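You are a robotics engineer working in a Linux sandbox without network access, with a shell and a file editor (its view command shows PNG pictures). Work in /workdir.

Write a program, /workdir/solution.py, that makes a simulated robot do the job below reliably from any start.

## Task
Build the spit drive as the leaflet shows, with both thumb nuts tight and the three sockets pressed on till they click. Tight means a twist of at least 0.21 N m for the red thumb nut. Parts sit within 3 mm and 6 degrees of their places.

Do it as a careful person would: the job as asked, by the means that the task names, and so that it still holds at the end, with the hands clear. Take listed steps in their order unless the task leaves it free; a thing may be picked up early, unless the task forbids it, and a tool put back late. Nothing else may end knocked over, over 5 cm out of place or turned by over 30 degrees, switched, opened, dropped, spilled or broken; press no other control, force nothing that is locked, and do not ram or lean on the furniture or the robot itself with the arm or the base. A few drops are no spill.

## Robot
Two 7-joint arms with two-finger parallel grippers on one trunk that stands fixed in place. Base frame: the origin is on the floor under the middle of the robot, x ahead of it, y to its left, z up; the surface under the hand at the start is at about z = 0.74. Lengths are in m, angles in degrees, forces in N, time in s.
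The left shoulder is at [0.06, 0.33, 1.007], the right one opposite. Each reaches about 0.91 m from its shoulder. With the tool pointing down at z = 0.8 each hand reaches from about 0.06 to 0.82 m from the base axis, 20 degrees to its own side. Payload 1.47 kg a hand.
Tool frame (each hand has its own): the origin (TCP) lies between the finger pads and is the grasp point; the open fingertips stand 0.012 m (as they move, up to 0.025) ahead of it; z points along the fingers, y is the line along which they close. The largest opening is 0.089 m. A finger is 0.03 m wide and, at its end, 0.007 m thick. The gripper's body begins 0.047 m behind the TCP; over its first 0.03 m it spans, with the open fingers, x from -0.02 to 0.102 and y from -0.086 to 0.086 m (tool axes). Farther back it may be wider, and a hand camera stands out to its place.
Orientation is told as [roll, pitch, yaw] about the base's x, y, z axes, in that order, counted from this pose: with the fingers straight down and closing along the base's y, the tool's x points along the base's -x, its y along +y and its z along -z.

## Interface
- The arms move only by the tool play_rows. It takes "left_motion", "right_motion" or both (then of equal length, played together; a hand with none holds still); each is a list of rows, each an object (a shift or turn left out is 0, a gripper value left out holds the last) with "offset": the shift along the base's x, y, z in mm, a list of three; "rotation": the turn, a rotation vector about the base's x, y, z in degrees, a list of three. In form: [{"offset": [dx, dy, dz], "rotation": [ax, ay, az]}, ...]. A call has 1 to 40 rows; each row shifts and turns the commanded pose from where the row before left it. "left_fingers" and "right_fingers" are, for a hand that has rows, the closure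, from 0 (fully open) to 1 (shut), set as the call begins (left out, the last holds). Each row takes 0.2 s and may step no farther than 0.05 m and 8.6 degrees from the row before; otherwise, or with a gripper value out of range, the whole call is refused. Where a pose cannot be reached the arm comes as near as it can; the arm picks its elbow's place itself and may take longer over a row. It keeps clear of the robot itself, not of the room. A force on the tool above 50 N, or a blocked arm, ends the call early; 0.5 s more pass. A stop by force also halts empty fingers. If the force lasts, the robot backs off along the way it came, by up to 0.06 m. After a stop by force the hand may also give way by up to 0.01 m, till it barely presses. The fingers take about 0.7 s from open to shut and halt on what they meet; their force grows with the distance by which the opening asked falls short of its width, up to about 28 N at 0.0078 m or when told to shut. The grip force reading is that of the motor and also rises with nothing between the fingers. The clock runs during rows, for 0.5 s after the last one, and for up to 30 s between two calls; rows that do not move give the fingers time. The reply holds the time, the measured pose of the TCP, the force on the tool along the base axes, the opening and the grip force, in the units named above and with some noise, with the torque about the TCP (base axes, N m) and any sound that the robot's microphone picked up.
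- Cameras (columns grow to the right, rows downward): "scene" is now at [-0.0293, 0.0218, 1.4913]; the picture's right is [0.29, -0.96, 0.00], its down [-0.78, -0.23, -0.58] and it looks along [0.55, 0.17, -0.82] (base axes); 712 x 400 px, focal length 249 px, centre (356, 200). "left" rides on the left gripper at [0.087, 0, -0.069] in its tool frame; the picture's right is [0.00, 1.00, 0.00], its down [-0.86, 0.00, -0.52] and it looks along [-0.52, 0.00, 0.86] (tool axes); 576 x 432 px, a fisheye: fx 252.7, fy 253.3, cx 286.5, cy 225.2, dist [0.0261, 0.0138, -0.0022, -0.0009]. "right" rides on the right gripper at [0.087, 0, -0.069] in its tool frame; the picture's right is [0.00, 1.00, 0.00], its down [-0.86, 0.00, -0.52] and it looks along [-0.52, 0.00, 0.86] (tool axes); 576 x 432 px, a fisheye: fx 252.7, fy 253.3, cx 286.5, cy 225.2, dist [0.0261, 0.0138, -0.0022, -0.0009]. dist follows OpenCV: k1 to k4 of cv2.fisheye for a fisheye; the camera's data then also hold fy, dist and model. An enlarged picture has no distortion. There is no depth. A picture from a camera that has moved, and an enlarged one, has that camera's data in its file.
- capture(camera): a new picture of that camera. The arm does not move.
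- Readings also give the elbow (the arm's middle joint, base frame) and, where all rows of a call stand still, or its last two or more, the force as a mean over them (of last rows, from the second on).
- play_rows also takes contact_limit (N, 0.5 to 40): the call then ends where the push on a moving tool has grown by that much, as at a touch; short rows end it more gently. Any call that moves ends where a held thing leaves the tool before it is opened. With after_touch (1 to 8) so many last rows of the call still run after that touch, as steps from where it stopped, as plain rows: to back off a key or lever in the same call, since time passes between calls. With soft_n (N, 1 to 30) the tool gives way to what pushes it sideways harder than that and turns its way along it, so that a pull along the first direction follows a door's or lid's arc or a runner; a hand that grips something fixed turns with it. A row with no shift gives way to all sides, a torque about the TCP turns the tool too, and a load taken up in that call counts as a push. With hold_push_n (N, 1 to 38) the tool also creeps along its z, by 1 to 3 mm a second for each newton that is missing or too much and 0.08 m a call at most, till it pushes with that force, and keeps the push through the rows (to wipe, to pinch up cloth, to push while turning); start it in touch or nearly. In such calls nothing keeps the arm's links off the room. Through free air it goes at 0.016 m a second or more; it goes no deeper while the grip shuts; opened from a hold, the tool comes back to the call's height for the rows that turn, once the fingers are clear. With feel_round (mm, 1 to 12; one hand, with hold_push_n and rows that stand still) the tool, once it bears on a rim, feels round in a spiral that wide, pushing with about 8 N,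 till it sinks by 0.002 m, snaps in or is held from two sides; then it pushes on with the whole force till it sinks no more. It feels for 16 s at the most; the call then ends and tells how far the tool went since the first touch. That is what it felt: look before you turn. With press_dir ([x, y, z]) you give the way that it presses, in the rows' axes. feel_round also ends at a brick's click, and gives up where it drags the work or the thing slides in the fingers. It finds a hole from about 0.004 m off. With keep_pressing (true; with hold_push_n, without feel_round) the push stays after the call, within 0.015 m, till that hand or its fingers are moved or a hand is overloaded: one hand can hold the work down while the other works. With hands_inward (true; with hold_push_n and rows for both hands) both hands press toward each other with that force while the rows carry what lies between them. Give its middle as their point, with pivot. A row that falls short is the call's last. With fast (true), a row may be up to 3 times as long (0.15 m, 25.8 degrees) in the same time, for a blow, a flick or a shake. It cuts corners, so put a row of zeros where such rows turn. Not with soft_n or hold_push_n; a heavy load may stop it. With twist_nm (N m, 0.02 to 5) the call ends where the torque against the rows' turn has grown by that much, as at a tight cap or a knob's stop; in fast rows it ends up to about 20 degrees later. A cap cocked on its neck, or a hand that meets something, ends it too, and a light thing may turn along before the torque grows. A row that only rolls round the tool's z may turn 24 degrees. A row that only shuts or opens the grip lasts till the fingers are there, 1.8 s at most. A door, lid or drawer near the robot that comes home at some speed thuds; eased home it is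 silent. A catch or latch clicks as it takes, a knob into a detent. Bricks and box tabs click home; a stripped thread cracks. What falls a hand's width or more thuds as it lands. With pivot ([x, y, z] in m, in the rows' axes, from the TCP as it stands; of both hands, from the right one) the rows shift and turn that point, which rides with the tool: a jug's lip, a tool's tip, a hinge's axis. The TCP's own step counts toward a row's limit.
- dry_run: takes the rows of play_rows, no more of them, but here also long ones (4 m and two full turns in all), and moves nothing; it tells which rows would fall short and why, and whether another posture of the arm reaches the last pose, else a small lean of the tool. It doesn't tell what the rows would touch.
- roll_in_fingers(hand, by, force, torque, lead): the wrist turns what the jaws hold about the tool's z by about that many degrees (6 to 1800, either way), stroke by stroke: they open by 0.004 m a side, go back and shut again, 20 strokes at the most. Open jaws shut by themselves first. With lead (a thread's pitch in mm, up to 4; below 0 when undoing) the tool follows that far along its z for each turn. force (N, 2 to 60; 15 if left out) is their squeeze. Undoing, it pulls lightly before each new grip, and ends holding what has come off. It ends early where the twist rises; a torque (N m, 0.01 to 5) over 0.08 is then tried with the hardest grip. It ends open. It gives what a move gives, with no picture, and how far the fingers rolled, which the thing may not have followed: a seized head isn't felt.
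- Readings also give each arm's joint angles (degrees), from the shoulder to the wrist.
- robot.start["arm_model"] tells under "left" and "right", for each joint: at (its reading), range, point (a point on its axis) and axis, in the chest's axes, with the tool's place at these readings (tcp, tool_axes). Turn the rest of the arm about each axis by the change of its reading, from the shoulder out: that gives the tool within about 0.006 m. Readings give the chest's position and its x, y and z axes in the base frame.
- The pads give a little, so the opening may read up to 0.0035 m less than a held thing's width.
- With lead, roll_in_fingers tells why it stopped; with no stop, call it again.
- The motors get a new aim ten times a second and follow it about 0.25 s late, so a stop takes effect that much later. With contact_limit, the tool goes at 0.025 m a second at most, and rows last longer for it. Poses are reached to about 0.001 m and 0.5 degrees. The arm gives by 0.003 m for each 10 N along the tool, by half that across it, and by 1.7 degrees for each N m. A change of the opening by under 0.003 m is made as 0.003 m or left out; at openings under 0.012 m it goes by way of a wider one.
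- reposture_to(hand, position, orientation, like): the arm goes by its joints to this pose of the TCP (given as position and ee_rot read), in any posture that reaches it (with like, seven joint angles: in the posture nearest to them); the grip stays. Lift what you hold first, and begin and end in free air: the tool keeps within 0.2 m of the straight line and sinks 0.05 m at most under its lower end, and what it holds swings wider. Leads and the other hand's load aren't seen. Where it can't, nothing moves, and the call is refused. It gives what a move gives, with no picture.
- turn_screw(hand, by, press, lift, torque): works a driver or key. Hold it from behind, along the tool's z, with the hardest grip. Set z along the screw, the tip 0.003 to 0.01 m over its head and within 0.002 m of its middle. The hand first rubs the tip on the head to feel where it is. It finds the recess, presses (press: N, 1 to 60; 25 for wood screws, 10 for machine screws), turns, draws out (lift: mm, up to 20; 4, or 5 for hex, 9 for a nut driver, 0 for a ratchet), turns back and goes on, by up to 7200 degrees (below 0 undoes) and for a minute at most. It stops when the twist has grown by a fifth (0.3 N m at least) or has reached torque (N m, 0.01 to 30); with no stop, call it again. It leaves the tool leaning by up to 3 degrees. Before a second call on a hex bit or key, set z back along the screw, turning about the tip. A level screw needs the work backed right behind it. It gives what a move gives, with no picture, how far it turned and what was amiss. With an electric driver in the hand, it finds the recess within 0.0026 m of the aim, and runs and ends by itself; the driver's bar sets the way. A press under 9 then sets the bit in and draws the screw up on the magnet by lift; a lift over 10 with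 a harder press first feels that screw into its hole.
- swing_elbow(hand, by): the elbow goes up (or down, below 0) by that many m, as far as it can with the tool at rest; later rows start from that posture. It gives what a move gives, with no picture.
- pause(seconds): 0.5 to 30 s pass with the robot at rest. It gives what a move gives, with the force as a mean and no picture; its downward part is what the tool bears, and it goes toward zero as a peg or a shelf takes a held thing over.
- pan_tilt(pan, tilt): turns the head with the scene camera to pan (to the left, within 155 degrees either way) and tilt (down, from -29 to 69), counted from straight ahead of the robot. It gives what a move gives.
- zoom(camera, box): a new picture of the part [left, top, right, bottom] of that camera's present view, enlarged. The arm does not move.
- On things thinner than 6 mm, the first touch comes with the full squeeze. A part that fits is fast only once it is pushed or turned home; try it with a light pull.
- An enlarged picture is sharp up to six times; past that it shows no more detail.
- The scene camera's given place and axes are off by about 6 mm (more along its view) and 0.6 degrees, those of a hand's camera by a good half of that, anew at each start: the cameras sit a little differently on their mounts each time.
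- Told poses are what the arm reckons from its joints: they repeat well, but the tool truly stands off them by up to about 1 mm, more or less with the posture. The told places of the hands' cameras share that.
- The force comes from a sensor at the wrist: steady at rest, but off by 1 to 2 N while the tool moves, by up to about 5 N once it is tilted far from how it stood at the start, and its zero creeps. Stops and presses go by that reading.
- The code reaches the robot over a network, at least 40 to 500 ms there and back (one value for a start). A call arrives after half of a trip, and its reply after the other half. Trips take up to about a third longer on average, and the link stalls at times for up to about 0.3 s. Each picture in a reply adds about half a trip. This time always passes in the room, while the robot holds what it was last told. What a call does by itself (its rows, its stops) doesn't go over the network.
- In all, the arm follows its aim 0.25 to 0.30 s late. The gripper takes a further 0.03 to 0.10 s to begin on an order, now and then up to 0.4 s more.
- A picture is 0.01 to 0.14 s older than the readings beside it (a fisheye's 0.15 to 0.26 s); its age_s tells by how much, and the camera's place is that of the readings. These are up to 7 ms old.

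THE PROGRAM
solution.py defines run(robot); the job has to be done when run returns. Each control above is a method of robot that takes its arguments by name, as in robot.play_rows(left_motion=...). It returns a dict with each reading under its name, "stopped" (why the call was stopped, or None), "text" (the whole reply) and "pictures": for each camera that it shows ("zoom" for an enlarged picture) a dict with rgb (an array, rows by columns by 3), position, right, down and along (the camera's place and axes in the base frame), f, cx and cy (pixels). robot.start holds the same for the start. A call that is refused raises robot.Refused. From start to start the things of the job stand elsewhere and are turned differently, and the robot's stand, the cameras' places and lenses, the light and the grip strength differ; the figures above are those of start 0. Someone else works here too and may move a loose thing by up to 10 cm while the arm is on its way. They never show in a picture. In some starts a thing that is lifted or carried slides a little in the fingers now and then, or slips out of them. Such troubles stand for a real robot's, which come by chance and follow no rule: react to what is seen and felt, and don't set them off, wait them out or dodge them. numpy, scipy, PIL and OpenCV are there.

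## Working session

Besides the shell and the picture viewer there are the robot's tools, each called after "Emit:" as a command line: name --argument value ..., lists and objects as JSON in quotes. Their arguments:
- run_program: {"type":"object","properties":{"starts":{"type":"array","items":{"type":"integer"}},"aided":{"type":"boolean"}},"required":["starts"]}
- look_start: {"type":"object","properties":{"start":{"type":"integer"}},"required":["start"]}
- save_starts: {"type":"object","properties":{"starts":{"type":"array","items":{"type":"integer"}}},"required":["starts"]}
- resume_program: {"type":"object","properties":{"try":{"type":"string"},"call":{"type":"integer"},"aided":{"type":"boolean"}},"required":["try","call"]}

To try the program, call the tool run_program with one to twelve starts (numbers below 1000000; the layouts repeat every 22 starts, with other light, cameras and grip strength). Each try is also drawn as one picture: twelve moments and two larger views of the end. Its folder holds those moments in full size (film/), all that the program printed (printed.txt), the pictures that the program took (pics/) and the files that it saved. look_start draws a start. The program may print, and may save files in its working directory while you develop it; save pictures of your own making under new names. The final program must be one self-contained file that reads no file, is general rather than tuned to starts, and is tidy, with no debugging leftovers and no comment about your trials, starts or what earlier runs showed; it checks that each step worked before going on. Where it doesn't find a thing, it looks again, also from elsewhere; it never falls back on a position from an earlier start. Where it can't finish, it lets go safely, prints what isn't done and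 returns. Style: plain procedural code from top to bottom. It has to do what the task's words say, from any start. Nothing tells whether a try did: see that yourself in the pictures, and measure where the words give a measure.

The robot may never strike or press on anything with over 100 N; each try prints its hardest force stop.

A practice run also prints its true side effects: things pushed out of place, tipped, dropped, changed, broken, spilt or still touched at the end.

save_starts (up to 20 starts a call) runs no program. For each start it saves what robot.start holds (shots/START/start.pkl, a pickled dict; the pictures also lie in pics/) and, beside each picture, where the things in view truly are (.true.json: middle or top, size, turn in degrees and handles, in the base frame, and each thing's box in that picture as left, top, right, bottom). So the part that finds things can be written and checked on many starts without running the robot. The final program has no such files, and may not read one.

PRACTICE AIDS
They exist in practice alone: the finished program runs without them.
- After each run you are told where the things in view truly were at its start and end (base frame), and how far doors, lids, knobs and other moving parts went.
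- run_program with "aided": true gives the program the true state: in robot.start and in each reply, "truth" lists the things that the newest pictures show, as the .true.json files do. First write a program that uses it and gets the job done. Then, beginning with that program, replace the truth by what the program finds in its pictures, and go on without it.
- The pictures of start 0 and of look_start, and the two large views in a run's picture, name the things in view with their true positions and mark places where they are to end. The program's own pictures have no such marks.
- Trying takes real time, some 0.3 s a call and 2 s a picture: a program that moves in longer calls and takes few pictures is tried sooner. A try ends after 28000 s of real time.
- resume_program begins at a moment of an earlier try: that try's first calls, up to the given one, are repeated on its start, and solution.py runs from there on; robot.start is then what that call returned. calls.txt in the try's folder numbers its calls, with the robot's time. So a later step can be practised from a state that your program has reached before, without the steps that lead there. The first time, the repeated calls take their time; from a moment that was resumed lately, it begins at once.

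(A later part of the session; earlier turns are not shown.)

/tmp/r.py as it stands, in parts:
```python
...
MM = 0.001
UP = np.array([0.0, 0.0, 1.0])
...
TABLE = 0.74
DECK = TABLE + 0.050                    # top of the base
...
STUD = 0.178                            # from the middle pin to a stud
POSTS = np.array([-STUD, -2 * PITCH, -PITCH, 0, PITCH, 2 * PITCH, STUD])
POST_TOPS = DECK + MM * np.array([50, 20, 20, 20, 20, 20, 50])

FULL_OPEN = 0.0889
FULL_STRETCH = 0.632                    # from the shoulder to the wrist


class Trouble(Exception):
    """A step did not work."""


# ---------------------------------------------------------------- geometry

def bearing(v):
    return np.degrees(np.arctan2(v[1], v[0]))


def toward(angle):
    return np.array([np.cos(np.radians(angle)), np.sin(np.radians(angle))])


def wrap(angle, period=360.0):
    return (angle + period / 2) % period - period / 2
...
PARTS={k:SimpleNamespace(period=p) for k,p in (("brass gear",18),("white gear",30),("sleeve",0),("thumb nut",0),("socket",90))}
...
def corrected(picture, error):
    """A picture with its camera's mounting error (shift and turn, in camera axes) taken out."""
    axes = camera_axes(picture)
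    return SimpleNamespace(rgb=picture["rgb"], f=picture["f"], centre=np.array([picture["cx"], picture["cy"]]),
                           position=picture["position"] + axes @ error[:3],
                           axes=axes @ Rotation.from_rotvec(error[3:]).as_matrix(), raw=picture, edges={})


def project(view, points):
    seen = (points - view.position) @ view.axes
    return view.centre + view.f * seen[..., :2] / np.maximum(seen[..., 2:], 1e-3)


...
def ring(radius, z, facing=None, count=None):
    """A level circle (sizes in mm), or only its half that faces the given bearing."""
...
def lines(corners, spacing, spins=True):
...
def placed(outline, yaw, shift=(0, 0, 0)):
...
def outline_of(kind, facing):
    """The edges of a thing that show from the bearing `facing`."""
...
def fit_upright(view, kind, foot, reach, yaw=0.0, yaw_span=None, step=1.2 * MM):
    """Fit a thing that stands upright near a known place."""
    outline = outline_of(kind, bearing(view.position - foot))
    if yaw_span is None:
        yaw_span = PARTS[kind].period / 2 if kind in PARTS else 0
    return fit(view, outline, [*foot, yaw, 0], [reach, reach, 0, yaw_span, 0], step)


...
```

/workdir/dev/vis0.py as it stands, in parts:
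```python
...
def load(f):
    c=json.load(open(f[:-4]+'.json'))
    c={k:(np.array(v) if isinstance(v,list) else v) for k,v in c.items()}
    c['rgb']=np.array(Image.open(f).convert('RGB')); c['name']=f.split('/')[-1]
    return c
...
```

```bash
cd /workdir/dev; cat p4_wire.py parts_tmp.py e9.py dbg.py grid.py; cat /tmp/t2.py
```

```text
# ---------------------------------------------------------------- outlines
# An outline is an array of edge points about a thing's foot: place, direction, and whether the
# point goes round with the thing's yaw.

def edge_points(places, directions, spins):
    return np.column_stack([np.asarray(places) * MM, directions, np.full(len(places), float(spins))])


def ring(radius, z, facing=None, count=None):
    """A level circle (sizes in mm), or only its half that faces the given bearing."""
    count = count or int(16 + 2 * radius)
    if facing is None:
        angles = np.linspace(0, 360, count, endpoint=False)
    else:
        angles = facing + np.linspace(-75, 75, count // 2)
    c, s = toward(angles)
    return edge_points(np.c_[radius * c, radius * s, z + 0 * c], np.c_[-s, c, 0 * c], False)


def spokes(radius, z, count):
    """What a rim of teeth looks like whatever its yaw."""
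    c, s = toward(np.linspace(0, 360, count, endpoint=False))
    return edge_points(np.c_[radius * c, radius * s, z + 0 * c], np.c_[c, s, 0 * c], False)


def lines(corners, spacing, spins=True):
    pieces = []
    for a, b in zip(np.array(corners[:-1], float), np.array(corners[1:], float)):
        count = max(1, round(np.linalg.norm(b - a) / spacing))
        places = a + np.outer((np.arange(count) + 0.5) / count, b - a)
        pieces.append(edge_points(places, np.tile((b - a) / np.linalg.norm(b - a), (count, 1)), spins))
    return np.vstack(pieces)


def flanks(radius, low, high, facing):
    """The two sides of an upright cylinder as seen from a bearing."""
    feet = [radius * toward(facing + side) for side in (-87, 87)]
    return np.vstack([lines([[*foot, low], [*foot, high]], 2.5, False) for foot in feet])


def placed(outline, yaw, shift=(0, 0, 0)):
    result = outline.copy()
    spins = outline[:, 6] > 0
    for columns in (slice(0, 3), slice(3, 6)):
        result[spins, columns] = outline[spins, columns] @ turn_z(yaw).T
    result[:, :3] += shift
    return result


def teeth(count, profile):
    """The top edges of a gear's teeth, from the (radius, half width) pairs along one flank."""
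    root = profile[0][0]
    tooth = [lines([[r, side * w, 10] for r, w in profile], 3) for side in (-1, 1)]
    tooth.append(placed(lines([[root, -1, 10], [root, 1, 10]], 3), 180 / count))
    return np.vstack([placed(np.vstack(tooth), 360 * k / count) for k in range(count)])


def outline_of(kind, facing):
    """The edges of a thing that show from the bearing `facing`."""
    if kind == "brass gear":
        pieces = [teeth(20, [(30.3, 2.4), (33, 2.3), (35.6, 1.6), (38, 0.7)]), ring(4.9, 46), ring(5.9, 45, facing),
                  ring(10, 33.5, facing), flanks(10, 14, 32, facing)]
    elif kind == "white gear":
        pieces = [teeth(12, [(16.2, 2.6), (19, 2.5), (21.6, 1.8), (24, 0.7)]), ring(4.3, 23.3), ring(5, 24),
                  ring(9.8, 23.6), ring(10, 10, facing)]
    elif kind == "sleeve":
        pieces = [ring(4.4, 25.3), ring(5.1, 26), ring(9.5, 25.3), ring(9.5, 0, facing), flanks(9.5, 2, 24, facing)]
    elif kind == "thumb nut":
        pieces = [ring(4.2, 18.4), ring(4.8, 19), ring(14.5, 19), ring(14.7, 7, facing)]
    elif kind == "socket":
        square = lines([[7.2, 0, 32], [0, 7.2, 32], [-7.2, 0, 32], [0, -7.2, 32], [7.2, 0, 32]], 1.2)
        pieces = [square, ring(13.5, 32), ring(13.5, 0, facing), flanks(13.5, 2, 30, facing)]
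    elif kind == "pin":
        pieces = [ring(2.8, 0), ring(4, -1.2, facing), flanks(4, -12, -2, facing)]
    elif kind == "stud":
        pieces = [ring(3, 0), ring(4, -1, facing), flanks(4, -12, -2, facing)]
    elif kind == "bar":
        holes = [placed(ring(radius, 8), 0, (place, 0, 0))
                 for place, radius in zip(POSTS[[0, 1, 3, 5, 6]], (5.2, 10.9, 10.9, 10.9, 5.2))]
        pieces = holes + [lines([[-195, -20, 8], [195, -20, 8], [195, 20, 8], [-195, 20, 8], [-195, -20, 8]], 6)]
        pieces = [np.c_[piece[:, :6], np.ones(len(piece))] for piece in pieces]
    else:
        pieces = [lines([[-210, 0, 2], [210, 0, 2], [210, -LEAFLET_LEAN, 265], [-210, -LEAFLET_LEAN, 265],
                         [-210, 0, 2]], 20)]
    return np.vstack(pieces)


# ---------------------------------------------------------------- matching outlines

def edge_field(view, blur, power):
    """Each pixel's edge direction as a doubled angle; power 1 leaves the contrast out."""
    blur = round(max(blur, 0.8) * 2) / 2
    if (blur, power) not in view.edges:
        image = cv2.GaussianBlur(np.sqrt(view.rgb.astype(np.float32) + 8), (0, 0), blur)
        gx, gy = cv2.Sobel(image, cv2.CV_32F, 1, 0), cv2.Sobel(image, cv2.CV_32F, 0, 1)
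        energy = (gx * gx + gy * gy).sum(2)
        scale = (energy + 4 * np.median(energy) + 0.02 / blur ** 2) ** -power
        view.edges[blur, power] = np.dstack([(gx * gx - gy * gy).sum(2) * scale, 2 * (gx * gy).sum(2) * scale])
    return view.edges[blur, power]


def edge_scores(view, outline, shifts, blur, power=1.0):
    """How well the picture's edges follow the outline at each of the shifts (blur in m)."""
    distance = np.linalg.norm(shifts.mean(0) + outline[:, :3].mean(0) - view.position)
    field = edge_field(view, blur * view.f / distance, power).astype(np.float32)
    points = ((outline[:, :3] - view.position) @ view.axes).astype(np.float32)
    along = (outline[:, 3:6] @ view.axes).astype(np.float32)
    cx, cy, f = np.float32([*view.centre, view.f])
    scores = []
    for batch in np.array_split((shifts @ view.axes).astype(np.float32), len(shifts) // 4000 + 1):
        depth = np.maximum(batch[:, 2:] + points[:, 2], 0.001)
        x, y = (batch[:, :1] + points[:, 0]) / depth, (batch[:, 1:2] + points[:, 1]) / depth
        dx, dy = along[:, 0] - x * along[:, 2], along[:, 1] - y * along[:, 2]
        edge = cv2.remap(field, cx + f * x, cy + f * y, cv2.INTER_LINEAR)
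        agreement = edge[..., 0] * (dy * dy - dx * dx) - edge[..., 1] * 2 * dx * dy
        scores.append((agreement / (dx * dx + dy * dy + 1e-9)).mean(1))
    return np.concatenate(scores)


def grid_of(*axes):
    return np.stack(np.meshgrid(*axes, indexing="ij"), -1).reshape(-1, len(axes))


def fit(view, outline, start, span, step, finest=0.1 * MM):
    """Fit [x, y, z, yaw, lean] within start +- span, from a grid of that step down to a fine one.

    The lean is about the y axis. Returns the pose and its quality, from 0 (no such edges) to 1.
    """
    def posed(yaw, lean):
        result = placed(outline, yaw)
        axes = Rotation.from_euler("y", lean, degrees=True).as_matrix()
        return np.c_[(result[:, :3] - middle) @ axes.T + middle, result[:, 3:6] @ axes.T]

    middle = UP * outline[:, 2].mean()
    best, span = np.array(start, float), np.array(span, float)
    reach = np.linalg.norm(outline[:, :3] - middle, axis=1).max()
    while True:
        steps = np.r_[[step] * 3, [np.degrees(1.5 * step / reach)] * 2]
        ranges = [b + s * np.arange(-n, n + 1) for b, s, n in zip(best, steps, np.ceil(span / steps - 1e-6))]
        shifts, turns = grid_of(*ranges[:3]), grid_of(*ranges[3:])
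        scores = np.array([edge_scores(view, posed(*turn), shifts, 0.5 * step, 0.8) for turn in turns])
        i, j = np.unravel_index(scores.argmax(), scores.shape)
        best = np.r_[shifts[j], turns[i]]
        if step <= finest:
            return best, edge_scores(view, posed(*best[3:]), best[None, :3], 0.25 * MM)[0]
        span, step = np.where(span > 0, steps, 0), step / 2


def fit_upright(view, kind, foot, reach, yaw=0.0, yaw_span=None, step=1.2 * MM):
    """Fit a thing that stands upright near a known place."""
    outline = outline_of(kind, bearing(view.position - foot))
    if yaw_span is None:
        yaw_span = PARTS[kind].period / 2 if kind in PARTS else 0
    return fit(view, outline, [*foot, yaw, 0], [reach, reach, 0, yaw_span, 0], step)


LEAFLET_LEAN=130
PARTS={k:SimpleNamespace(period=p) for k,p in (("brass gear",18),("white gear",30),("sleeve",0),("thumb nut",0),("socket",90))}
def new_job(robot):
    job = SimpleNamespace(robot=robot, reading=dict(robot.start), lens=dict(robot.start["pictures"]), mount={}, shoulder={},
                          camera_error={c: np.zeros(6) for c in HANDS + ("scene",)})
    for hand in HANDS:
        axes, lens = measured_axes(job, hand), job.lens[hand]
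        job.mount[hand] = (axes.T @ (lens["position"] - job.reading[hand + "_position"]), axes.T @ camera_axes(lens))
        job.shoulder[hand] = np.add(job.reading["chest position"], robot.start["arm_model"][hand]["point"][1])
    return job
def run(robot):
    import pickle
    job=new_job(robot); out=[]
    def keep(tag,v,h=None): out.append((tag,v.raw,h and pose_of(job,h),h and measured_axes(job,h),job.reading.get('truth')))
    def rep(h,g,s): print(h,s,np.round(np.r_[(pose_of(job,h)-g)[:3]*1000,(pose_of(job,h)-g)[3:]],1),round(stretch(job,h,np.array(g)),3),job.reading[h+'_joint angles'])
    park={h:np.array([0.25,SIDE[h]*0.56,1.05,SIDE[h]*20,0]) for h in HANDS}
    for h in HANDS:
        s=move(job,h,park[h]); rep(h,park[h],s)
    r=call(job,'pan_tilt',pan=4,tilt=48); print(list(r['pictures']))
    job.lens['scene']=r['pictures'].get('scene') or call(job,'capture',camera='scene')['pictures']['scene']
    keep('scene',look(job,'scene',[0.58,0.05,0.8],0.42))
    keep('leaf',look(job,'scene',[0.85,0.05,0.85],0.55))
    for h in HANDS:
        for x,y in ((0.42,0.42),(0.62,0.42),(0.62,0.1),(0.42,0.1)):
            p=np.array([x,SIDE[h]*y+0.05,1.02]); g=np.r_[p,0,25]
            s=move(job,h,g,rest=2); rep(h,g,s)
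            keep('survey',look(job,h,[x+0.09,p[1],TABLE],0.32),h)
        move(job,h,park[h])
    pickle.dump(out,open('views.pkl','wb'))
import sys, json, pickle, glob, time
sys.path.insert(0,'/workdir/dev')
from grid import grid
from PIL import Image
np.set_printoptions(precision=2,suppress=True,linewidth=170)
def loadraw(f):
    c=json.load(open(f[:-4]+'.json'))
    c={k:(np.array(v) if isinstance(v,list) else v) for k,v in c.items()}
    c['rgb']=np.array(Image.open(f).convert('RGB')); return c
def overlay(view,outline,pose,crop=True,size=400,img=None):
    o=placed(outline,pose[3]); mid=UP*outline[:,2].mean()
    P=(o[:,:3]-mid)@Rotation.from_euler('y',pose[4] if len(pose)>4 else 0,degrees=True).as_matrix().T+mid+pose[:3]
    uv=project(view,P)
    if not crop:
        im=view.rgb.copy() if img is None else img
        for u in uv: cv2.circle(im,tuple(np.round(u).astype(int).tolist()),1,(0,255,255),-1)
        return im
    c=(uv.min(0)+uv.max(0))/2; h=(uv.max(0)-uv.min(0)).max()*0.6; k=size/2/h
    im=cv2.warpAffine(view.rgb,np.float32([[k,0,size/2-k*c[0]],[0,k,size/2-k*c[1]]]),(size,size),flags=cv2.INTER_CUBIC)
    for u in (uv-c)*k+size/2: cv2.circle(im,tuple(np.round(u*8).astype(int).tolist()),10,(0,255,255),-1,cv2.LINE_AA,3)
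    return im
import sys, numpy as np
from PIL import Image, ImageDraw
def grid(files, cols, size, out='/tmp/g.png'):
    ims=[Image.open(f).convert('RGB') if isinstance(f,str) else Image.fromarray(f) for f in files]
    rows=(len(ims)+cols-1)//cols
    hmax=max(int(i.height*size/i.width) for i in ims)
    G=Image.new('RGB',(cols*size,rows*hmax))
    for k,i in enumerate(ims):
        j=i.resize((size,int(i.height*size/i.width)),Image.LANCZOS)
        if isinstance(files[k],str): ImageDraw.Draw(j).text((2,2),files[k].split('/')[-1],fill=(255,255,0))
        G.paste(j,((k%cols)*size,(k//cols)*hmax))
    G.save(out)
if __name__=='__main__':
    grid(sys.argv[3:],int(sys.argv[1]),int(sys.argv[2]))
D=np.load('dev/x1.npy')[:6]
# deck size
for f in ('013','023','030','039','045','055'):
    v=corrected(loadraw(f'runs/005_start1/pics/{f}_zoom.png'),D)
    out=[]
    for name,mk,rng in (('side+',lambda a:[[-170,a,0],[170,a,0]],np.arange(40,60,.25)),('side-',lambda a:[[-170,-a,0],[170,-a,0]],np.arange(40,60,.25)),('end+',lambda a:[[a,-40,0],[a,40,0]],np.arange(185,215,.25)),('end-',lambda a:[[-a,-40,0],[-a,40,0]],np.arange(185,215,.25))):
        s=[edge_scores(v,placed(lines(mk(a),3),89.8),np.array([[0.4753,-0.0402,0.7916]]),0.0002,0.7)[0] for a in rng]
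        if max(s)>0.1: out.append((name,float(rng[np.argmax(s)])))
    print(f,out)
def base_outline(facing):
    posts=[placed(outline_of('stud' if abs(s)==STUD else 'pin',facing),0,(s,0,z-DECK)) for s,z in zip(POSTS,POST_TOPS)]
    o=np.vstack(posts+[lines([[-200,-48,0],[200,-48,0],[200,48,0],[-200,48,0],[-200,-48,0]],14)]); o[:,6]=1; return o
ims=[]
for f in ('012_start4','012_start18'):
    V=pickle.load(open(f'runs/{f}/views.pkl','rb')); v=corrected(V[0][1],np.zeros(6))
    t=time.time(); o=base_outline(90); q,s=fit(v,o,[0.56,0.05,DECK,90,0],[0.22,0.25,0,8,0],0.003,0.0005); print(q*1000,s,time.time()-t)
    ims.append(overlay(v,o,q,False))
    t=time.time(); o=outline_of('bar',0); q,s=fit(v,o,[0.42,0.05,TABLE+0.014,90,0],[0.22,0.3,0,25,0],0.004,0.0005); print(q*1000,s,time.time()-t)
    ims[-1]=overlay(v,o,q,False,img=ims[-1])
grid(ims,2,712)
```

View /workdir/start0/pics/000_scene.png

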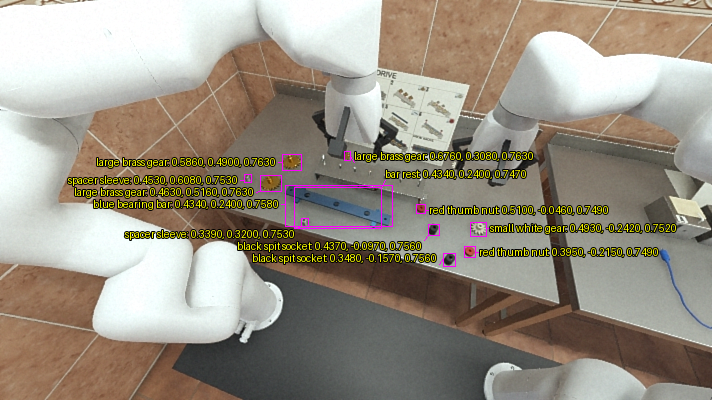

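```bash
cd /workdir; ls runs/012_start4 runs/012_start4/pics; ls shots shots/4 pics | head -80; python3 -c "
import json,glob
f=glob.glob('shots/4/**/*.true.json',recursive=True); print(f)
print(json.dumps(json.load(open(f[0])))[:1500])
"
```

```text
runs/012_start4:
calls.txt
film
film.png
pics
printed.txt
solution.py
views.pkl

runs/012_start4/pics:
000_left.json
000_left.png
000_right.json
000_right.png
000_scene.json
000_scene.png
006_scene.json
006_scene.png
007_zoom.json
007_zoom.png
008_zoom.json
008_zoom.png
010_zoom.json
010_zoom.png
013_zoom.json
013_zoom.png
015_zoom.json
015_zoom.png
018_zoom.json
018_zoom.png
022_zoom.json
022_zoom.png
024_zoom.json
024_zoom.png
027_zoom.json
027_zoom.png
029_zoom.json
029_zoom.png
pics:

shots:
0
1
10
11
12
13
14
15
16
17
18
19
2
3
4
5
6
7
8
9

shots/4:
pics
start.pkl
['shots/4/pics/000_scene.true.json', 'shots/4/pics/000_right.true.json', 'shots/4/pics/000_left.true.json']
{"time_s": 0.0, "things": [{"name": "large brass gear", "centre": [0.561, 0.283, 0.763], "size": [0.076, 0.076, 0.046], "yaw": 77.0, "tilt": 0, "foot_top_z": [0.74, 0.786], "box": [329, 141, 351, 154]}, {"name": "large brass gear", "centre": [0.389, 0.593, 0.763], "size": [0.076, 0.076, 0.046], "yaw": 26.0, "tilt": 0, "foot_top_z": [0.74, 0.786], "box": [215, 155, 241, 176]}, {"name": "large brass gear", "centre": [0.351, 0.418, 0.763], "size": [0.076, 0.076, 0.046], "yaw": -159.0, "tilt": 0, "foot_top_z": [0.74, 0.786], "box": [259, 179, 285, 201]}, {"name": "small white gear", "centre": [0.376, -0.261, 0.752], "size": [0.048, 0.048, 0.024], "yaw": 159.0, "tilt": 0, "foot_top_z": [0.74, 0.764], "box": [496, 244, 516, 262]}, {"name": "spacer sleeve", "centre": [0.602, 0.386, 0.753], "size": [0.019, 0.019, 0.026], "yaw": -79.0, "tilt": 0, "foot_top_z": [0.74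, 0.766], "box": [312, 129, 318, 138]}, {"name": "small white gear", "centre": [0.399, -0.171, 0.752], "size": [0.048, 0.048, 0.024], "yaw": -48.0, "tilt": 0, "foot_top_z": [0.74, 0.764], "box": [463, 227, 482, 244]}, {"name": "spacer sleeve", "centre": [0.435, 0.388, 0.753], "size": [0.019, 0.019, 0.026], "yaw": -98.0, "tilt": 0, "foot_top_z": [0.74, 0.766], "box": [289, 165, 297, 175]}, {"name": "blue bearing bar", "centre": [0.301, 0.108, 0.758], "size": [0.39, 0.04, 0.008], "yaw": -84.0, "tilt": 0, "foot_top_z": [0.754, 0.762], "box": [294, 212, 439, 257]}, {"name": "red thumb nut", "centre": [0.507, -0.056, 0.749], "si
```

```bash
cd /workdir; python3 dev/grid.py 4 400 runs/012_start4/pics/0{10,13,15,18,22,24,27,29}_zoom.png runs/012_start18/pics/0{10,13,15,18}_zoom.png; cp /tmp/g.png /tmp/g1.png;  python3 dev/grid.py 2 712 runs/012_start4/pics/00{7,8}_zoom.png runs/012_start18/pics/00{7,8}_zoom.png; cat runs/012_start4/printed.txt
```

```text
left None [ 0.2  0.3  0.  -0.2 -0.1] 0.365 [-18.9, -39.2, -22.8, 134.3, -14.1, 83.1, -15.3]
right None [ 0.1 -1.2  0.7 -0.3  0.1] 0.365 [-24.7, -38.1, -18.8, 134.5, -11.5, 82.1, -17.8]
[]
left None [0.6 0.1 0.6 0.  0.2] 0.303 [-3.4, -37.5, -19.9, 148.0, -4.4, 44.1, -19.5]
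left None [-0.4  0.4  0.  -0.   0.1] 0.456 [6.6, 2.9, -23.0, 113.7, 12.7, 40.1, -24.0]
left None [-0.7 -0.  -0.4 -0.   0. ] 0.468 [24.0, 5.0, -4.0, 110.8, -12.5, 41.3, 27.9]
left None [-0.2 -0.  -0.1 -0.  -0.2] 0.32 [31.0, -30.3, 1.0, 143.9, -17.2, 46.3, 41.7]
right None [-0.8  0.2 -0.2  0.1 -0.2] 0.279 [-6.2, -42.4, -1.5, 152.7, 3.1, 45.0, -9.4]
right None [ 0.8  0.2 -0.6  0.1 -0.2] 0.439 [-4.6, -0.5, 0.0, 117.8, 3.2, 37.9, -6.8]
right None [-0.2 -0.1  0.6  0.1  0.2] 0.509 [16.5, 13.6, 15.0, 99.4, -21.9, 47.3, 42.4]
right None [ 0.  -0.2  0.  -0.1  0.1] 0.373 [22.4, -18.4, 20.2, 132.9, -14.5, 46.6, 51.2]
```

View /tmp/g1.png

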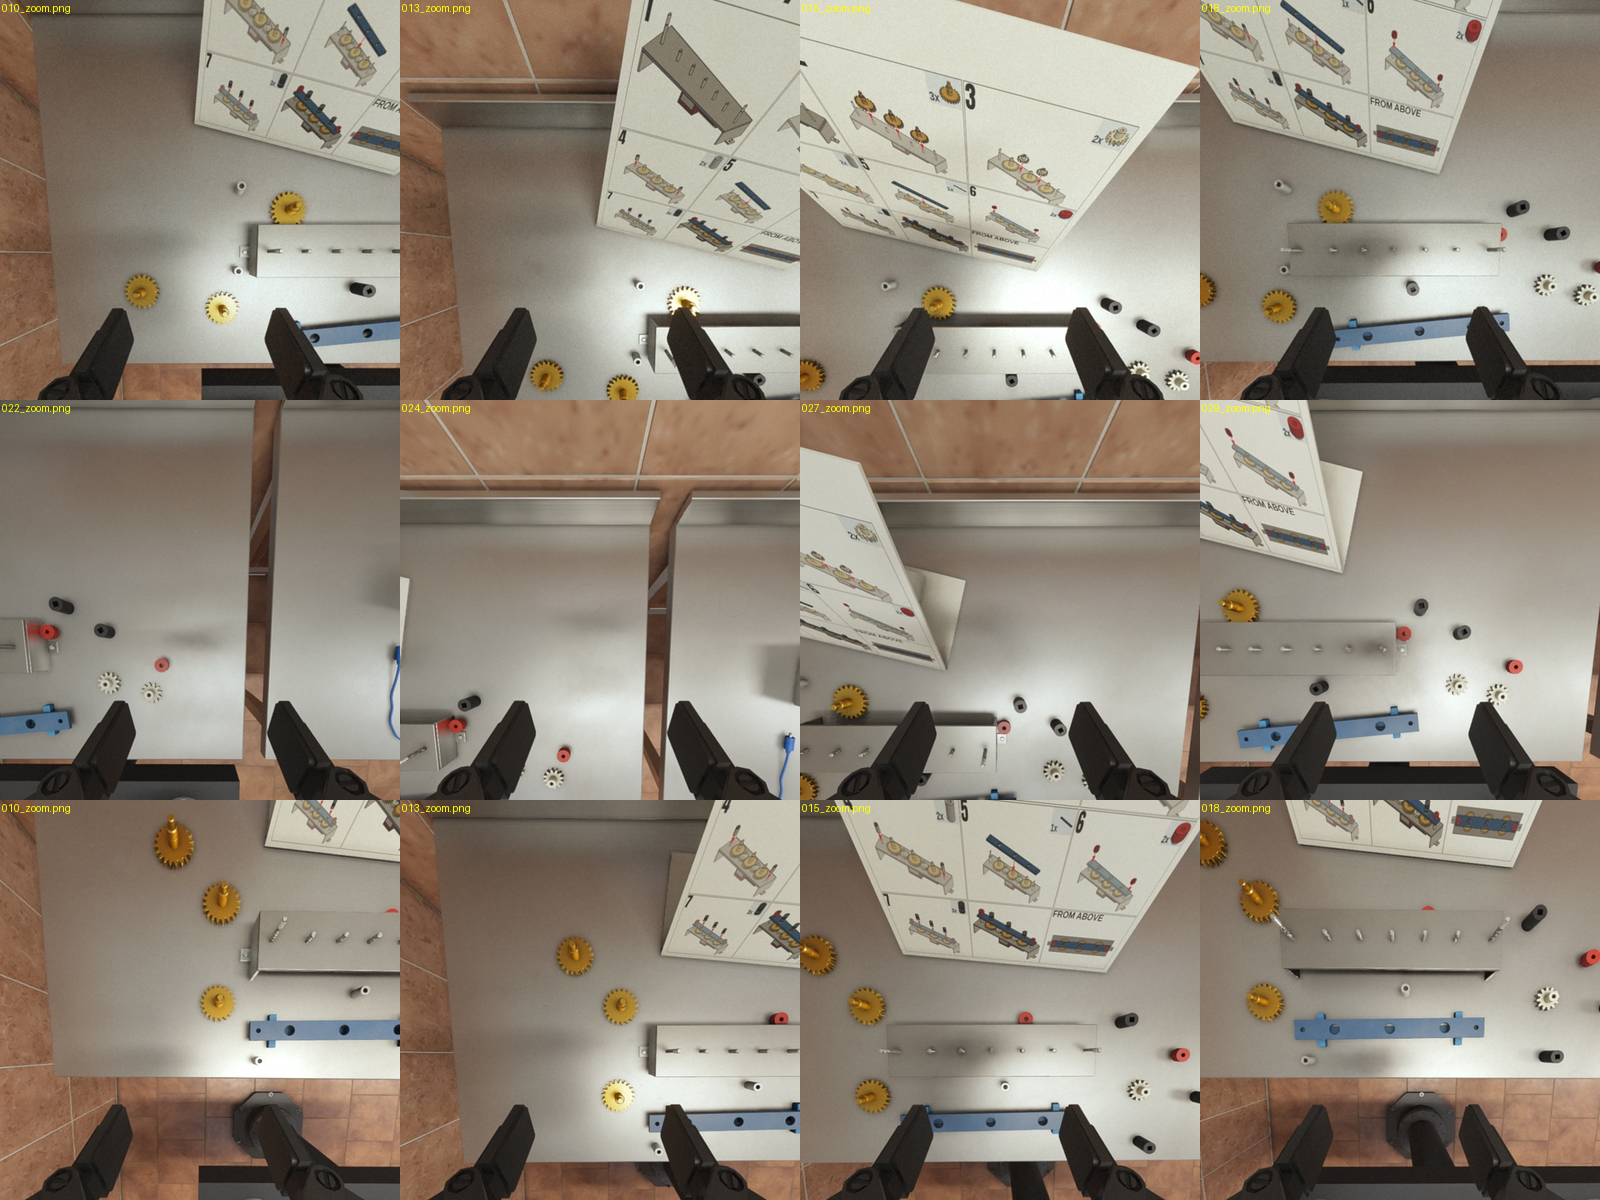

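View /tmp/g.png

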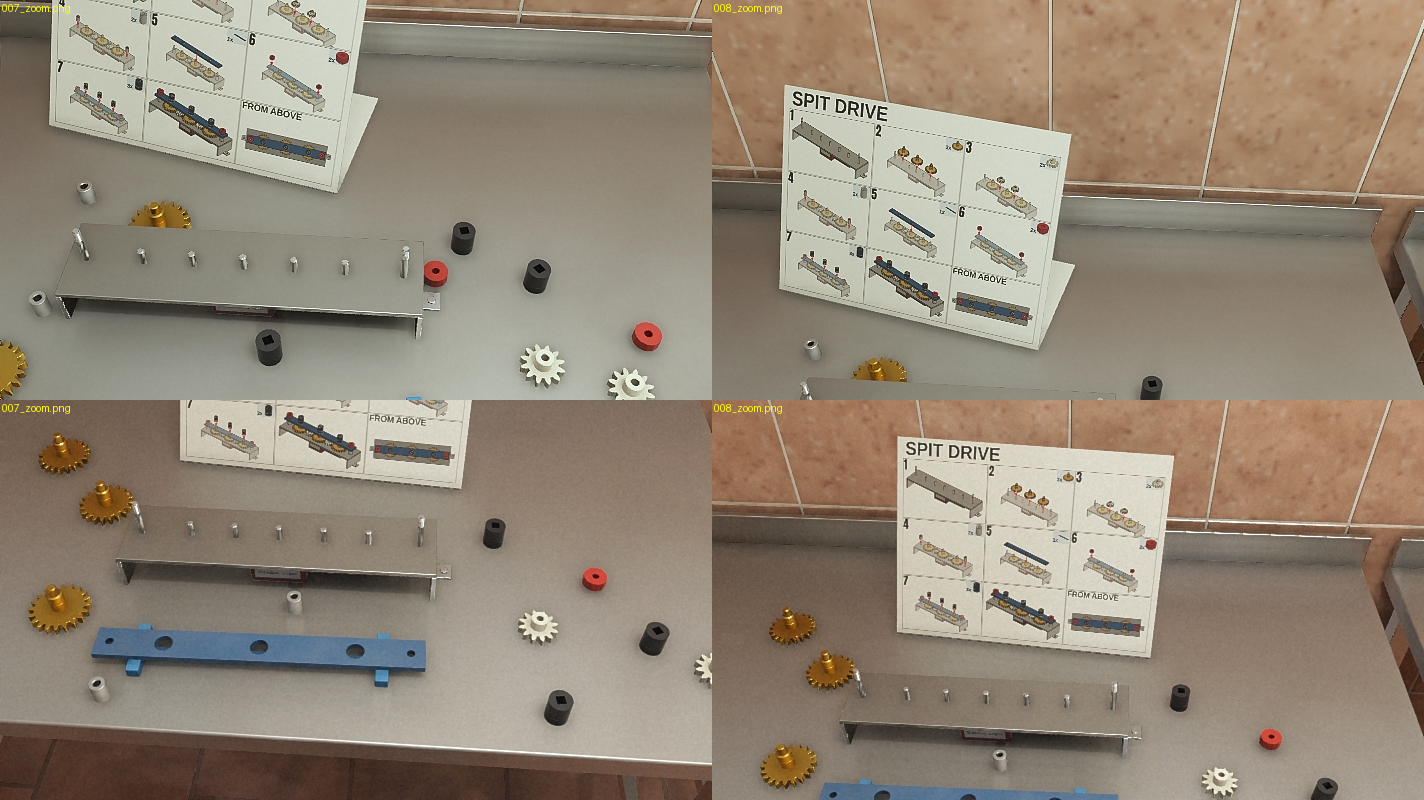

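```bash
cd /workdir; grep -n "dry_run" dev/e*.py | head -3; grep -h -i -A3 "dry" runs/00[3-6]_start1/printed.txt | head -20; python3 -c "
import pickle,numpy as np
s=pickle.load(open('shots/1/start.pkl','rb'))
m=s['arm_model']['left']
for k in m: print(k,np.round(m[k],3).tolist() if not isinstance(m[k],str) else m[k])
"; cat runs/010_start1/calls.txt | tail -12; cat runs/010_start1/printed.txt | cut -c1-400 | tail -20
```

```text
at [52.67, -10.21, -23.31, 114.46, -4.2, 74.95, -149.22]
range [[-175.0, 175.0], [-116.0, 118.0], [-175.0, 175.0], [-3.0, 181.0], [-175.0, 175.0], [-95.0, 178.0], [-175.0, 175.0]]
point [[0.06, 0.33, 0.0], [0.06, 0.33, 0.0], [0.028, 0.371, 0.288], [0.074, 0.346, 0.297], [0.378, 0.172, 0.283], [0.378, 0.172, 0.283], [0.443, 0.133, 0.186]]
axis [[0.0, 0.0, -1.0], [0.795, 0.606, 0.0], [0.108, -0.141, -0.984], [0.494, 0.867, -0.07], [-0.83, 0.494, 0.259], [0.512, 0.859, 0.0], [-0.001, -0.0, 1.0]]
158 300.8 s roll_in_fingers
159 301.3 s capture
160 302.0 s zoom
161 351.3 s roll_in_fingers
162 351.8 s capture
163 352.5 s zoom
164 414.0 s roll_in_fingers
165 414.5 s capture
166 415.2 s zoom
167 439.4 s roll_in_fingers
168 439.9 s capture
169 440.5 s zoom
push 279.2 [0.474, -0.2188, 0.8612] [0.0, 0.1, -120.0] F [-1.8, -0.9, 8.0] M [0.0, 0.02, 0.04] w 0.0291 [] [([0.475, -0.218, 0.841], -131.0, 0)]
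roll 300.8 [0.4738, -0.219, 0.8602] [0.1, 0.1, 79.3] F [0.0, -0.1, 0.6] M [0.02, -0.01, 0.01] w 0.0445 ['fingers rolled: 360.0', 'strokes: 3'] [([0.475, -0.218, 0.84], -113.0, 0)]
[([0.475, -0.218, 0.84], -113.0, 0)]
roll 351.3 [0.4739, -0.2185, 0.8571] [0.3, 0.0, 79.2] F [-0.1, -0.1, 0.5] M [0.02, -0.02, 0.01] w 0.0445 ['fingers rolled: 720.0', 'strokes: 5'] [([0.475, -0.218, 0.837], -114.0, 0)]
[([0.475, -0.218, 0.837], -114.0, 0)]
roll 414.0 [0.4739, -0.2188, 0.8536] [0.1, 0.1, 38.5] F [-0.3, -0.1, 0.4] M [0.02, -0.06, 0.02] w 0.0445 ['fingers rolled: 940.0', 'strokes: 6'] [([0.475, -0.218, 0.834], 25.0, 0)]
[([0.475, -0.218, 0.834], 25.0, 0)]
roll 439.4 [0.4738, -0.2184, 0.8533] [0.1, -0.1, 128.0] F [-0.1, -0.1, 0.8] M [0.02, -0.03, 0.02] w 0.0445 ['fingers rolled: 132.0', 'strokes: 3', 'stopped: the twist at the wrist rose to the torque asked for'] [([0.475, -0.218, 0.833], -128.0, 0)]
[([0.475, -0.218, 0.833], -128.0, 0)]
ht_moment: [0.02, -0.03, 0.02]
right_opening: 0.0445
right_finger_force: 0.0
right_joint angles: [11.3, 2.1, 3.8, 135.0, -0.1, 43.1, 67.2]
right_elbow: [0.1209, -0.314, 1.2981]
chest position: [0.0001, -0.0, 1.007]
chest axes: [[1.0, 0.0, 0.0], [0.0, 1.0, 0.0], [0.0, 0.0, 1.0]]
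head pan, tilt: [1.9, 55.0]
fingers rolled: 132.0
strokes: 3
stopped: the twist at the wrist rose to the torque asked forTraceback (most recent call last):
  File "<string>", line 5, in <module>
    for k in m: print(k,np.round(m[k],3).tolist() if not isinstance(m[k],str) else m[k])
                        ~~~~~~~~^^^^^^^^
    return _wrapfunc(a, 'round', decimals=decimals, out=out)
    return _wrapit(obj, method, *args, **kwds)
    result = getattr(arr, method)(*args, **kwds)
numpy._core._exceptions._UFuncOutputCastingError: Cannot cast ufunc 'multiply' output from dtype('float64') to dtype('bool') with casting rule 'same_kind'
```

```bash
cd /workdir/dev; python3 - <<'E'
s=open('p1_head.py').read()
s=s.replace('''FULL_OPEN = 0.0889
''','''
FULL_OPEN = 0.0889
''').replace('''POST_TOPS = DECK + MM * np.array([50, 20, 20, 20, 20, 20, 50])

''','''POST_TOPS = DECK + MM * np.array([50, 20, 20, 20, 20, 20, 50])
BASE_HALF = (0.199, 0.049)
LEAFLET_HALF, LEAFLET_HEIGHT, LEAFLET_LEAN, LEAFLET_FOOT = 0.21, 0.265, 0.152, 0.193


def kind_of(posts, seat, period, width, floor, *tiers):
    """Sizes in mm: the foot's height over the deck when home, the width that is gripped, how low over
    the foot the fingertips go, and the shape as (radius, top) tiers. The yaw repeats every period."""
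    return SimpleNamespace(posts=posts, seat=DECK + seat * MM, period=period, width=width * MM, floor=floor * MM,
                           tiers=np.array(tiers) * MM, radius=tiers[0][0] * MM, height=tiers[-1][1] * MM)


KINDS = {  # in the leaflet's order
    "brass gear": kind_of((1, 3, 5), 0, 18, 20, 13, (38, 10), (10, 35), (6, 46)),
    "white gear": kind_of((2, 4), 0, 30, 20, 12.5, (24, 10), (10, 24)),
    "sleeve": kind_of((0, 6), 0, 0, 19, 6, (9.5, 26)),
    "bar": kind_of((3,), 26, 180, 40, -4.5, (20, 8)),
    "thumb nut": kind_of((0, 6), 34, 0, 30, 5, (15, 19)),
    "socket": kind_of((1, 3, 5), 35, 90, 27, 8, (13.5, 32)),
}
''')
open('p1_head.py','w').write(s)
s=open('p4_wire.py').read()
s=s.replace("PARTS[kind].period / 2 if kind in PARTS else 0","KINDS[kind].period / 2 if kind in KINDS else 0")
s=s.replace('''    else:
        pieces = [lines([[-210, 0, 2], [210, 0, 2], [210, -LEAFLET_LEAN, 265], [-210, -LEAFLET_LEAN, 265],
                         [-210, 0, 2]], 20)]
    return np.vstack(pieces)
''','''    elif kind == "base":
        pieces = [placed(outline_of("stud" if abs(place) == STUD else "pin", facing - 90), 0, (place, 0, top - DECK))
                  for place, top in zip(POSTS, POST_TOPS)] + [rectangle(*BASE_HALF, 0, 14)]
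    else:
        corners = [[side * LEAFLET_HALF, -up * LEAFLET_LEAN, up * LEAFLET_HEIGHT]
                   for side, up in ((-1, 0), (1, 0), (1, 1), (-1, 1), (-1, 0))]
        pieces = [lines(np.array(corners) / MM + 2 * UP, 20)]
    outline = np.vstack(pieces)
    if kind in ("bar", "base"):
        outline[:, 6] = 1
    return outline
''')
s=s.replace('''        pieces = holes + [lines([[-195, -20, 8], [195, -20, 8], [195, 20, 8], [-195, 20, 8], [-195, -20, 8]], 6)]
        pieces = [np.c_[piece[:, :6], np.ones(len(piece))] for piece in pieces]
''','''        pieces = holes + [rectangle(*BAR_HALF, 8, 6)]
''')
s=s.replace('''def flanks(''','''def rectangle(x, y, z, spacing):
    return lines([[a * x / MM, b * y / MM, z] for a, b in ((-1, -1), (1, -1), (1, 1), (-1, 1), (-1, -1))], spacing)


def flanks(''')
open('p4_wire.py','w').write(s)
s=open('p1_head.py').read()
s=s.replace("BASE_HALF = (0.199, 0.049)\n","BASE_HALF = (0.199, 0.049)\nBAR_HALF = (0.195, 0.020)\nREST = TABLE + 0.014                    # top of the bar's rest\n")
open('p1_head.py','w').write(s)
E
sed -n 1,60p p1_head.py
cat > /tmp/t3.py <<'E'
NAME={"large brass gear":"brass gear","small white gear":"white gear","spacer sleeve":"sleeve","red thumb nut":"thumb nut","black spit socket":"socket"}
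probe={"brass gear":(22,10),"white gear":(13,10),"sleeve":(7.3,26),"thumb nut":(10,19),"socket":(10.5,32)}
for f in ('012_start4','012_start18'):
    V=pickle.load(open(f'runs/{f}/views.pkl','rb'))
    T={}
    for tag,raw,pose,axes,truth in V:
        for t in truth or []:
            if t['name'] in NAME: T[tuple(t['centre'])]=t
    print(f,len(T))
    for tag,raw,pose,axes,truth in V:
        v=corrected(raw,np.zeros(6))
        for t in T.values():
            k=NAME[t['name']]; foot=np.r_[t['centre'][:2],TABLE]
            uv=project(v,foot)
            if (uv<20).any() or uv[0]>v.rgb.shape[1]-20 or uv[1]>v.rgb.shape[0]-20: continue
            q,s=fit_upright(v,k,foot,0.012 if tag!='survey' else 0.008)
            P=ring(*probe[k])[:,:3]+q[:3]; u=project(v,P).round().astype(int); u=np.clip(u,0,np.array(v.rgb.shape[1::-1])-1)
            c=np.median(v.rgb[u[:,1],u[:,0]],0)
            P=ring(KINDS[k].radius/MM+25,0)[:,:3]+q[:3]; u=project(v,P).round().astype(int); u=np.clip(u,0,np.array(v.rgb.shape[1::-1])-1)
            b=np.median(v.rgb[u[:,1],u[:,0]],0)
            print(f"{k:11s} {tag:7s} {s:.2f}",(q[:2]-foot[:2])*1000,c,b,c/b)
E
cd /workdir; cat dev/p1_head.py dev/p3_cam.py dev/p4_wire.py dev/dbg.py /tmp/t3.py > /tmp/r.py; time python3 /tmp/r.py > /tmp/o.txt; sort /tmp/o.txt | awk 'NR%2==0'
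```

```text
"""Build the spit drive: gears, sleeves, bearing bar, thumb nuts and sockets, in the leaflet's order.

Lengths are in m and angles in degrees. A tool pose is [x, y, z, head, tilt]: head is the bearing
of the camera's side of the gripper, tilt the lean of the fingers from straight down toward head.
"""
from types import SimpleNamespace

import cv2
import numpy as np
from scipy.optimize import least_squares
from scipy.spatial.transform import Rotation

MM = 0.001
UP = np.array([0.0, 0.0, 1.0])
HANDS = ("left", "right")
SIDE = {"left": 1, "right": -1}

TABLE = 0.74
DECK = TABLE + 0.050                    # top of the base
PITCH = 0.0566                          # from pin to pin
STUD = 0.178                            # from the middle pin to a stud
POSTS = np.array([-STUD, -2 * PITCH, -PITCH, 0, PITCH, 2 * PITCH, STUD])
POST_TOPS = DECK + MM * np.array([50, 20, 20, 20, 20, 20, 50])
BASE_HALF = (0.199, 0.049)
BAR_HALF = (0.195, 0.020)
REST = TABLE + 0.014                    # top of the bar's rest
LEAFLET_HALF, LEAFLET_HEIGHT, LEAFLET_LEAN, LEAFLET_FOOT = 0.21, 0.265, 0.152, 0.193


def kind_of(posts, seat, period, width, floor, *tiers):
    """Sizes in mm: the foot's height over the deck when home, the width that is gripped, how low over
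    the foot the fingertips go, and the shape as (radius, top) tiers. The yaw repeats every period."""
    return SimpleNamespace(posts=posts, seat=DECK + seat * MM, period=period, width=width * MM, floor=floor * MM,
                           tiers=np.array(tiers) * MM, radius=tiers[0][0] * MM, height=tiers[-1][1] * MM)


KINDS = {  # in the leaflet's order
    "brass gear": kind_of((1, 3, 5), 0, 18, 20, 13, (38, 10), (10, 35), (6, 46)),
    "white gear": kind_of((2, 4), 0, 30, 20, 12.5, (24, 10), (10, 24)),
    "sleeve": kind_of((0, 6), 0, 0, 19, 6, (9.5, 26)),
    "bar": kind_of((3,), 26, 180, 40, -4.5, (20, 8)),
    "thumb nut": kind_of((0, 6), 34, 0, 30, 5, (15, 19)),
    "socket": kind_of((1, 3, 5), 35, 90, 27, 8, (13.5, 32)),
}

FULL_OPEN = 0.0889
FULL_STRETCH = 0.632                    # from the shoulder to the wrist


class Trouble(Exception):
    """A step did not work."""


# ---------------------------------------------------------------- geometry

def bearing(v):
    return np.degrees(np.arctan2(v[1], v[0]))


def toward(angle):
012_start4 12
brass gear  leaf    0.21 [10.2  -4.57] [128.5  79.   23. ] [126. 107.  92.] [1.02 0.74 0.25]
brass gear  scene   0.20 [10.65 -4.43] [118.5  70.   20. ] [121. 101.  85.] [0.98 0.69 0.24]
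brass gear  scene   0.30 [10.28 -4.95] [129.   79.   23.5] [126.  107.5  92. ] [1.02 0.73 0.26]
brass gear  survey  0.15 [-0.23  2.1 ] [146.  113.5  40. ] [139. 136. 125.] [1.05 0.83 0.32]
brass gear  survey  0.24 [-1.28  2.33] [146. 113.  39.] [136.  133.  122.5] [1.07 0.85 0.32]
brass gear  survey  0.26 [-2.7   1.43] [148. 113.  39.] [141. 140. 129.] [1.05 0.81 0.3 ]
brass gear  survey  0.27 [-0.67  3.45] [139.5 100.   32. ] [129. 119. 106.] [1.08 0.84 0.3 ]
brass gear  survey  0.27 [-2.33  1.65] [166. 131.  47.] [149. 147. 133.] [1.11 0.89 0.35]
brass gear  survey  0.29 [-0.98  3.07] [151.5 112.   37. ] [143. 135. 123.] [1.06 0.83 0.3 ]
brass gear  survey  0.32 [-1.12  4.05] [142.  103.5  34. ] [132. 125. 112.] [1.08 0.83 0.3 ]
brass gear  survey  0.35 [-1.35  2.63] [136.  90.  27.] [128. 112.  98.] [1.06 0.8  0.28]
brass gear  survey  0.37 [-0.75  4.35] [242.  232.5 166. ] [213. 213. 205.] [1.14 1.09 0.81]
brass gear  survey  0.37 [-1.5  -0.23] [234.  226.5 168.5] [209.  213.5 204.5] [1.12 1.06 0.82]
brass gear  survey  0.48 [1.87 3.38] [142. 105.  34.] [133.5 128.  116.5] [1.06 0.82 0.29]
sleeve      leaf    0.74 [ 8.62 -4.65] [171. 166. 154.] [131. 123. 112.] [1.31 1.35 1.38]
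sleeve      scene   0.70 [5.93 9.23] [154.5 154.  143. ] [135. 135. 123.] [1.14 1.14 1.16]
sleeve      scene   0.72 [ 8.7  -4.65] [166. 160. 150.] [132. 123. 113.] [1.26 1.3  1.33]
sleeve      survey  0.14 [10.65 -0.07] [113.5 102.5  91. ] [120. 110.  97.] [0.95 0.93 0.94]
sleeve      survey  0.51 [-0.82  0.07] [244.  247.5 244.5] [220. 225. 216.] [1.11 1.1  1.13]
sleeve      survey  0.56 [-0.15  5.17] [255.  255.  254.5] [251. 253. 249.] [1.02 1.01 1.02]
sleeve      survey  0.64 [1.95 8.17] [147.  137.  125.5] [130. 122. 114.] [1.13 1.12 1.1 ]
sleeve      survey  0.67 [-1.43  3.83] [151.5 149.  139. ] [128. 124. 113.] [1.18 1.2  1.23]
sleeve      survey  0.70 [1.58 3.67] [169.  164.5 155. ] [142. 136. 126.] [1.19 1.21 1.23]
sleeve      survey  0.72 [-2.1   0.07] [225. 228. 221.] [198. 200. 190.] [1.14 1.14 1.16]
sleeve      survey  0.75 [-1.8   3.75] [196.5 194.  183. ] [169. 163. 151.] [1.16 1.19 1.21]
sleeve      survey  0.76 [-1.35  2.7 ] [168.5 166.  154. ] [143. 138. 126.] [1.18 1.2  1.22]
sleeve      survey  0.79 [-0.23  7.95] [233.  236.5 229. ] [212. 212. 202.] [1.1  1.12 1.13]
socket      leaf    0.83 [10.5  -7.35] [63. 56. 51.] [151. 140. 125.] [0.42 0.4  0.41]
socket      scene   0.87 [ 7.43 10.28] [65. 63. 59.] [152. 147. 134.] [0.43 0.43 0.44]
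socket      scene   0.88 [ 7.43 -6.15] [81. 76. 72.] [182. 175. 163.] [0.45 0.43 0.44]
socket      scene   0.90 [7.27 8.92] [68. 68. 65.] [144. 146. 135.] [0.47 0.47 0.48]
socket      survey  0.19 [3.9  9.22] [44. 39. 34.] [44. 39. 35.] [1.   1.   0.97]
socket      survey  0.48 [-0.83 -0.23] [93. 92. 86.] [198. 198. 187.] [0.47 0.46 0.46]
socket      survey  0.81 [-1.27  0.53] [134. 134. 125.] [221. 227. 221.] [0.61 0.59 0.57]
socket      survey  0.84 [ 1.57 -1.72] [117. 114. 109.] [213. 217. 211.] [0.55 0.53 0.52]
socket      survey  0.84 [-0.07  0.  ] [107. 106. 100.] [203. 205. 196.] [0.53 0.52 0.51]
socket      survey  0.84 [-0.97 -1.65] [122. 120. 114.] [236. 242. 236.] [0.52 0.5  0.48]
socket      survey  0.84 [2.48 2.18] [67. 65. 62.] [156. 152. 142.] [0.43 0.43 0.44]
socket      survey  0.85 [-0.15 -1.5 ] [131. 124. 115.] [233. 235. 227.] [0.56 0.53 0.51]
socket      survey  0.85 [-2.02  7.42] [76. 72. 67.] [173. 167. 155.] [0.44 0.43 0.43]
socket      survey  0.85 [0.22 2.17] [124. 118. 110.] [229. 226. 215.] [0.54 0.52 0.51]
socket      survey  0.85 [4.2  1.72] [63. 61. 58.] [148. 146. 137.] [0.43 0.42 0.42]
socket      survey  0.86 [ 4.65 -1.13] [83. 80. 76.] [187. 184. 174.] [0.44 0.43 0.44]
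socket      survey  0.86 [2.33 4.73] [77. 73. 69.] [180. 175. 164.] [0.43 0.42 0.42]
socket      survey  0.86 [4.72 2.92] [57. 56. 53.] [134. 131. 123.] [0.43 0.43 0.43]
socket      survey  0.87 [ 1.5  -1.73] [80. 76. 71.] [176. 171. 159.] [0.45 0.44 0.45]
socket      survey  0.87 [4.5  4.95] [70. 67. 63.] [165. 159. 147.] [0.42 0.42 0.43]
socket      survey  0.89 [8.92 3.82] [62. 58. 53.] [141. 135. 123.] [0.44 0.43 0.43]
thumb nut   leaf    0.90 [ 9.38 -8.25] [211.5  72.   59. ] [158. 146. 133.] [1.34 0.49 0.44]
thumb nut   scene   0.91 [6.9  9.83] [186.5  68.   56. ] [154.5 154.  142.5] [1.21 0.44 0.39]
thumb nut   scene   0.94 [ 8.4  11.17] [207.   82.5  69. ] [167. 166. 154.] [1.24 0.5  0.45]
thumb nut   survey  0.16 [-2.1   5.48] [151.  138.5 124.5] [152.5 146.  133.5] [0.99 0.95 0.93]
thumb nut   survey  0.27 [ 0.   -5.62] [185.5 149.  138. ] [184. 185. 174.] [1.01 0.81 0.79]
thumb nut   survey  0.69 [4.2 2.4] [166.5  58.   49. ] [139. 134. 122.] [1.2  0.43 0.4 ]
thumb nut   survey  0.79 [-1.8  9.9] [177.   73.5  62. ] [169.  164.  152.5] [1.05 0.45 0.41]
thumb nut   survey  0.83 [ 1.2  -0.15] [180.5 122.  113.5] [213.  217.5 210.5] [0.85 0.56 0.54]
thumb nut   survey  0.90 [1.12 0.52] [192.  95.  86.] [196. 195. 187.] [0.98 0.49 0.46]
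thumb nut   survey  0.90 [3.45 0.98] [175.   97.5  89. ] [182. 182. 175.] [0.96 0.54 0.51]
thumb nut   survey  0.91 [3.53 3.07] [165.  52.  42.] [128.  125.5 117.5] [1.29 0.41 0.36]
thumb nut   survey  0.92 [2.18 2.77] [204.  88.  76.] [196.5 190.  176. ] [1.04 0.46 0.43]
thumb nut   survey  0.95 [5.85 1.12] [197.  71.  58.] [156. 148. 137.] [1.26 0.48 0.42]
white gear  scene   0.87 [7.65 9.83] [217.  222.5 202. ] [177.5 180.  169. ] [1.22 1.24 1.2 ]
white gear  survey  0.11 [-9.6   4.73] [38. 34. 31.] [96.  95.5 89.5] [0.4  0.36 0.35]
white gear  survey  0.59 [ 2.4  -1.73] [207.5 206.  187. ] [231.5 235.  230. ] [0.9  0.88 0.81]
white gear  survey  0.64 [-0.67 -0.98] [193.5 188.  168.5] [214.  215.5 208. ] [0.9  0.87 0.81]
white gear  survey  0.66 [-0.6  -1.13] [203.5 204.5 184.5] [207. 211. 203.] [0.98 0.97 0.91]
white gear  survey  0.68 [-0.07 -1.35] [207. 207. 189.] [203.5 206.  197. ] [1.02 1.   0.96]
white gear  survey  0.71 [ 2.63 -3.23] [217.5 216.  199. ] [215. 216. 207.] [1.01 1.   0.96]
white gear  survey  0.73 [0.15 0.15] [190.  186.  165.5] [181.5 179.  173. ] [1.05 1.04 0.96]
white gear  survey  0.76 [-0.75 -1.72] [226.  226.5 202. ] [196. 195. 183.] [1.15 1.16 1.1 ]
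white gear  survey  0.79 [2.48 1.95] [184.  181.  163.5] [160. 159. 151.] [1.15 1.14 1.08]
white gear  survey  0.81 [ 2.55 -0.07] [206. 202. 182.] [198.  194.5 183.5] [1.04 1.04 0.99]
white gear  survey  0.84 [ 2.32 -3.15] [215.  210.5 189. ] [188.5 184.5 172. ] [1.14 1.14 1.1 ]
real	0m4.470s
user	0m4.253s
sys	0m0.262s
```

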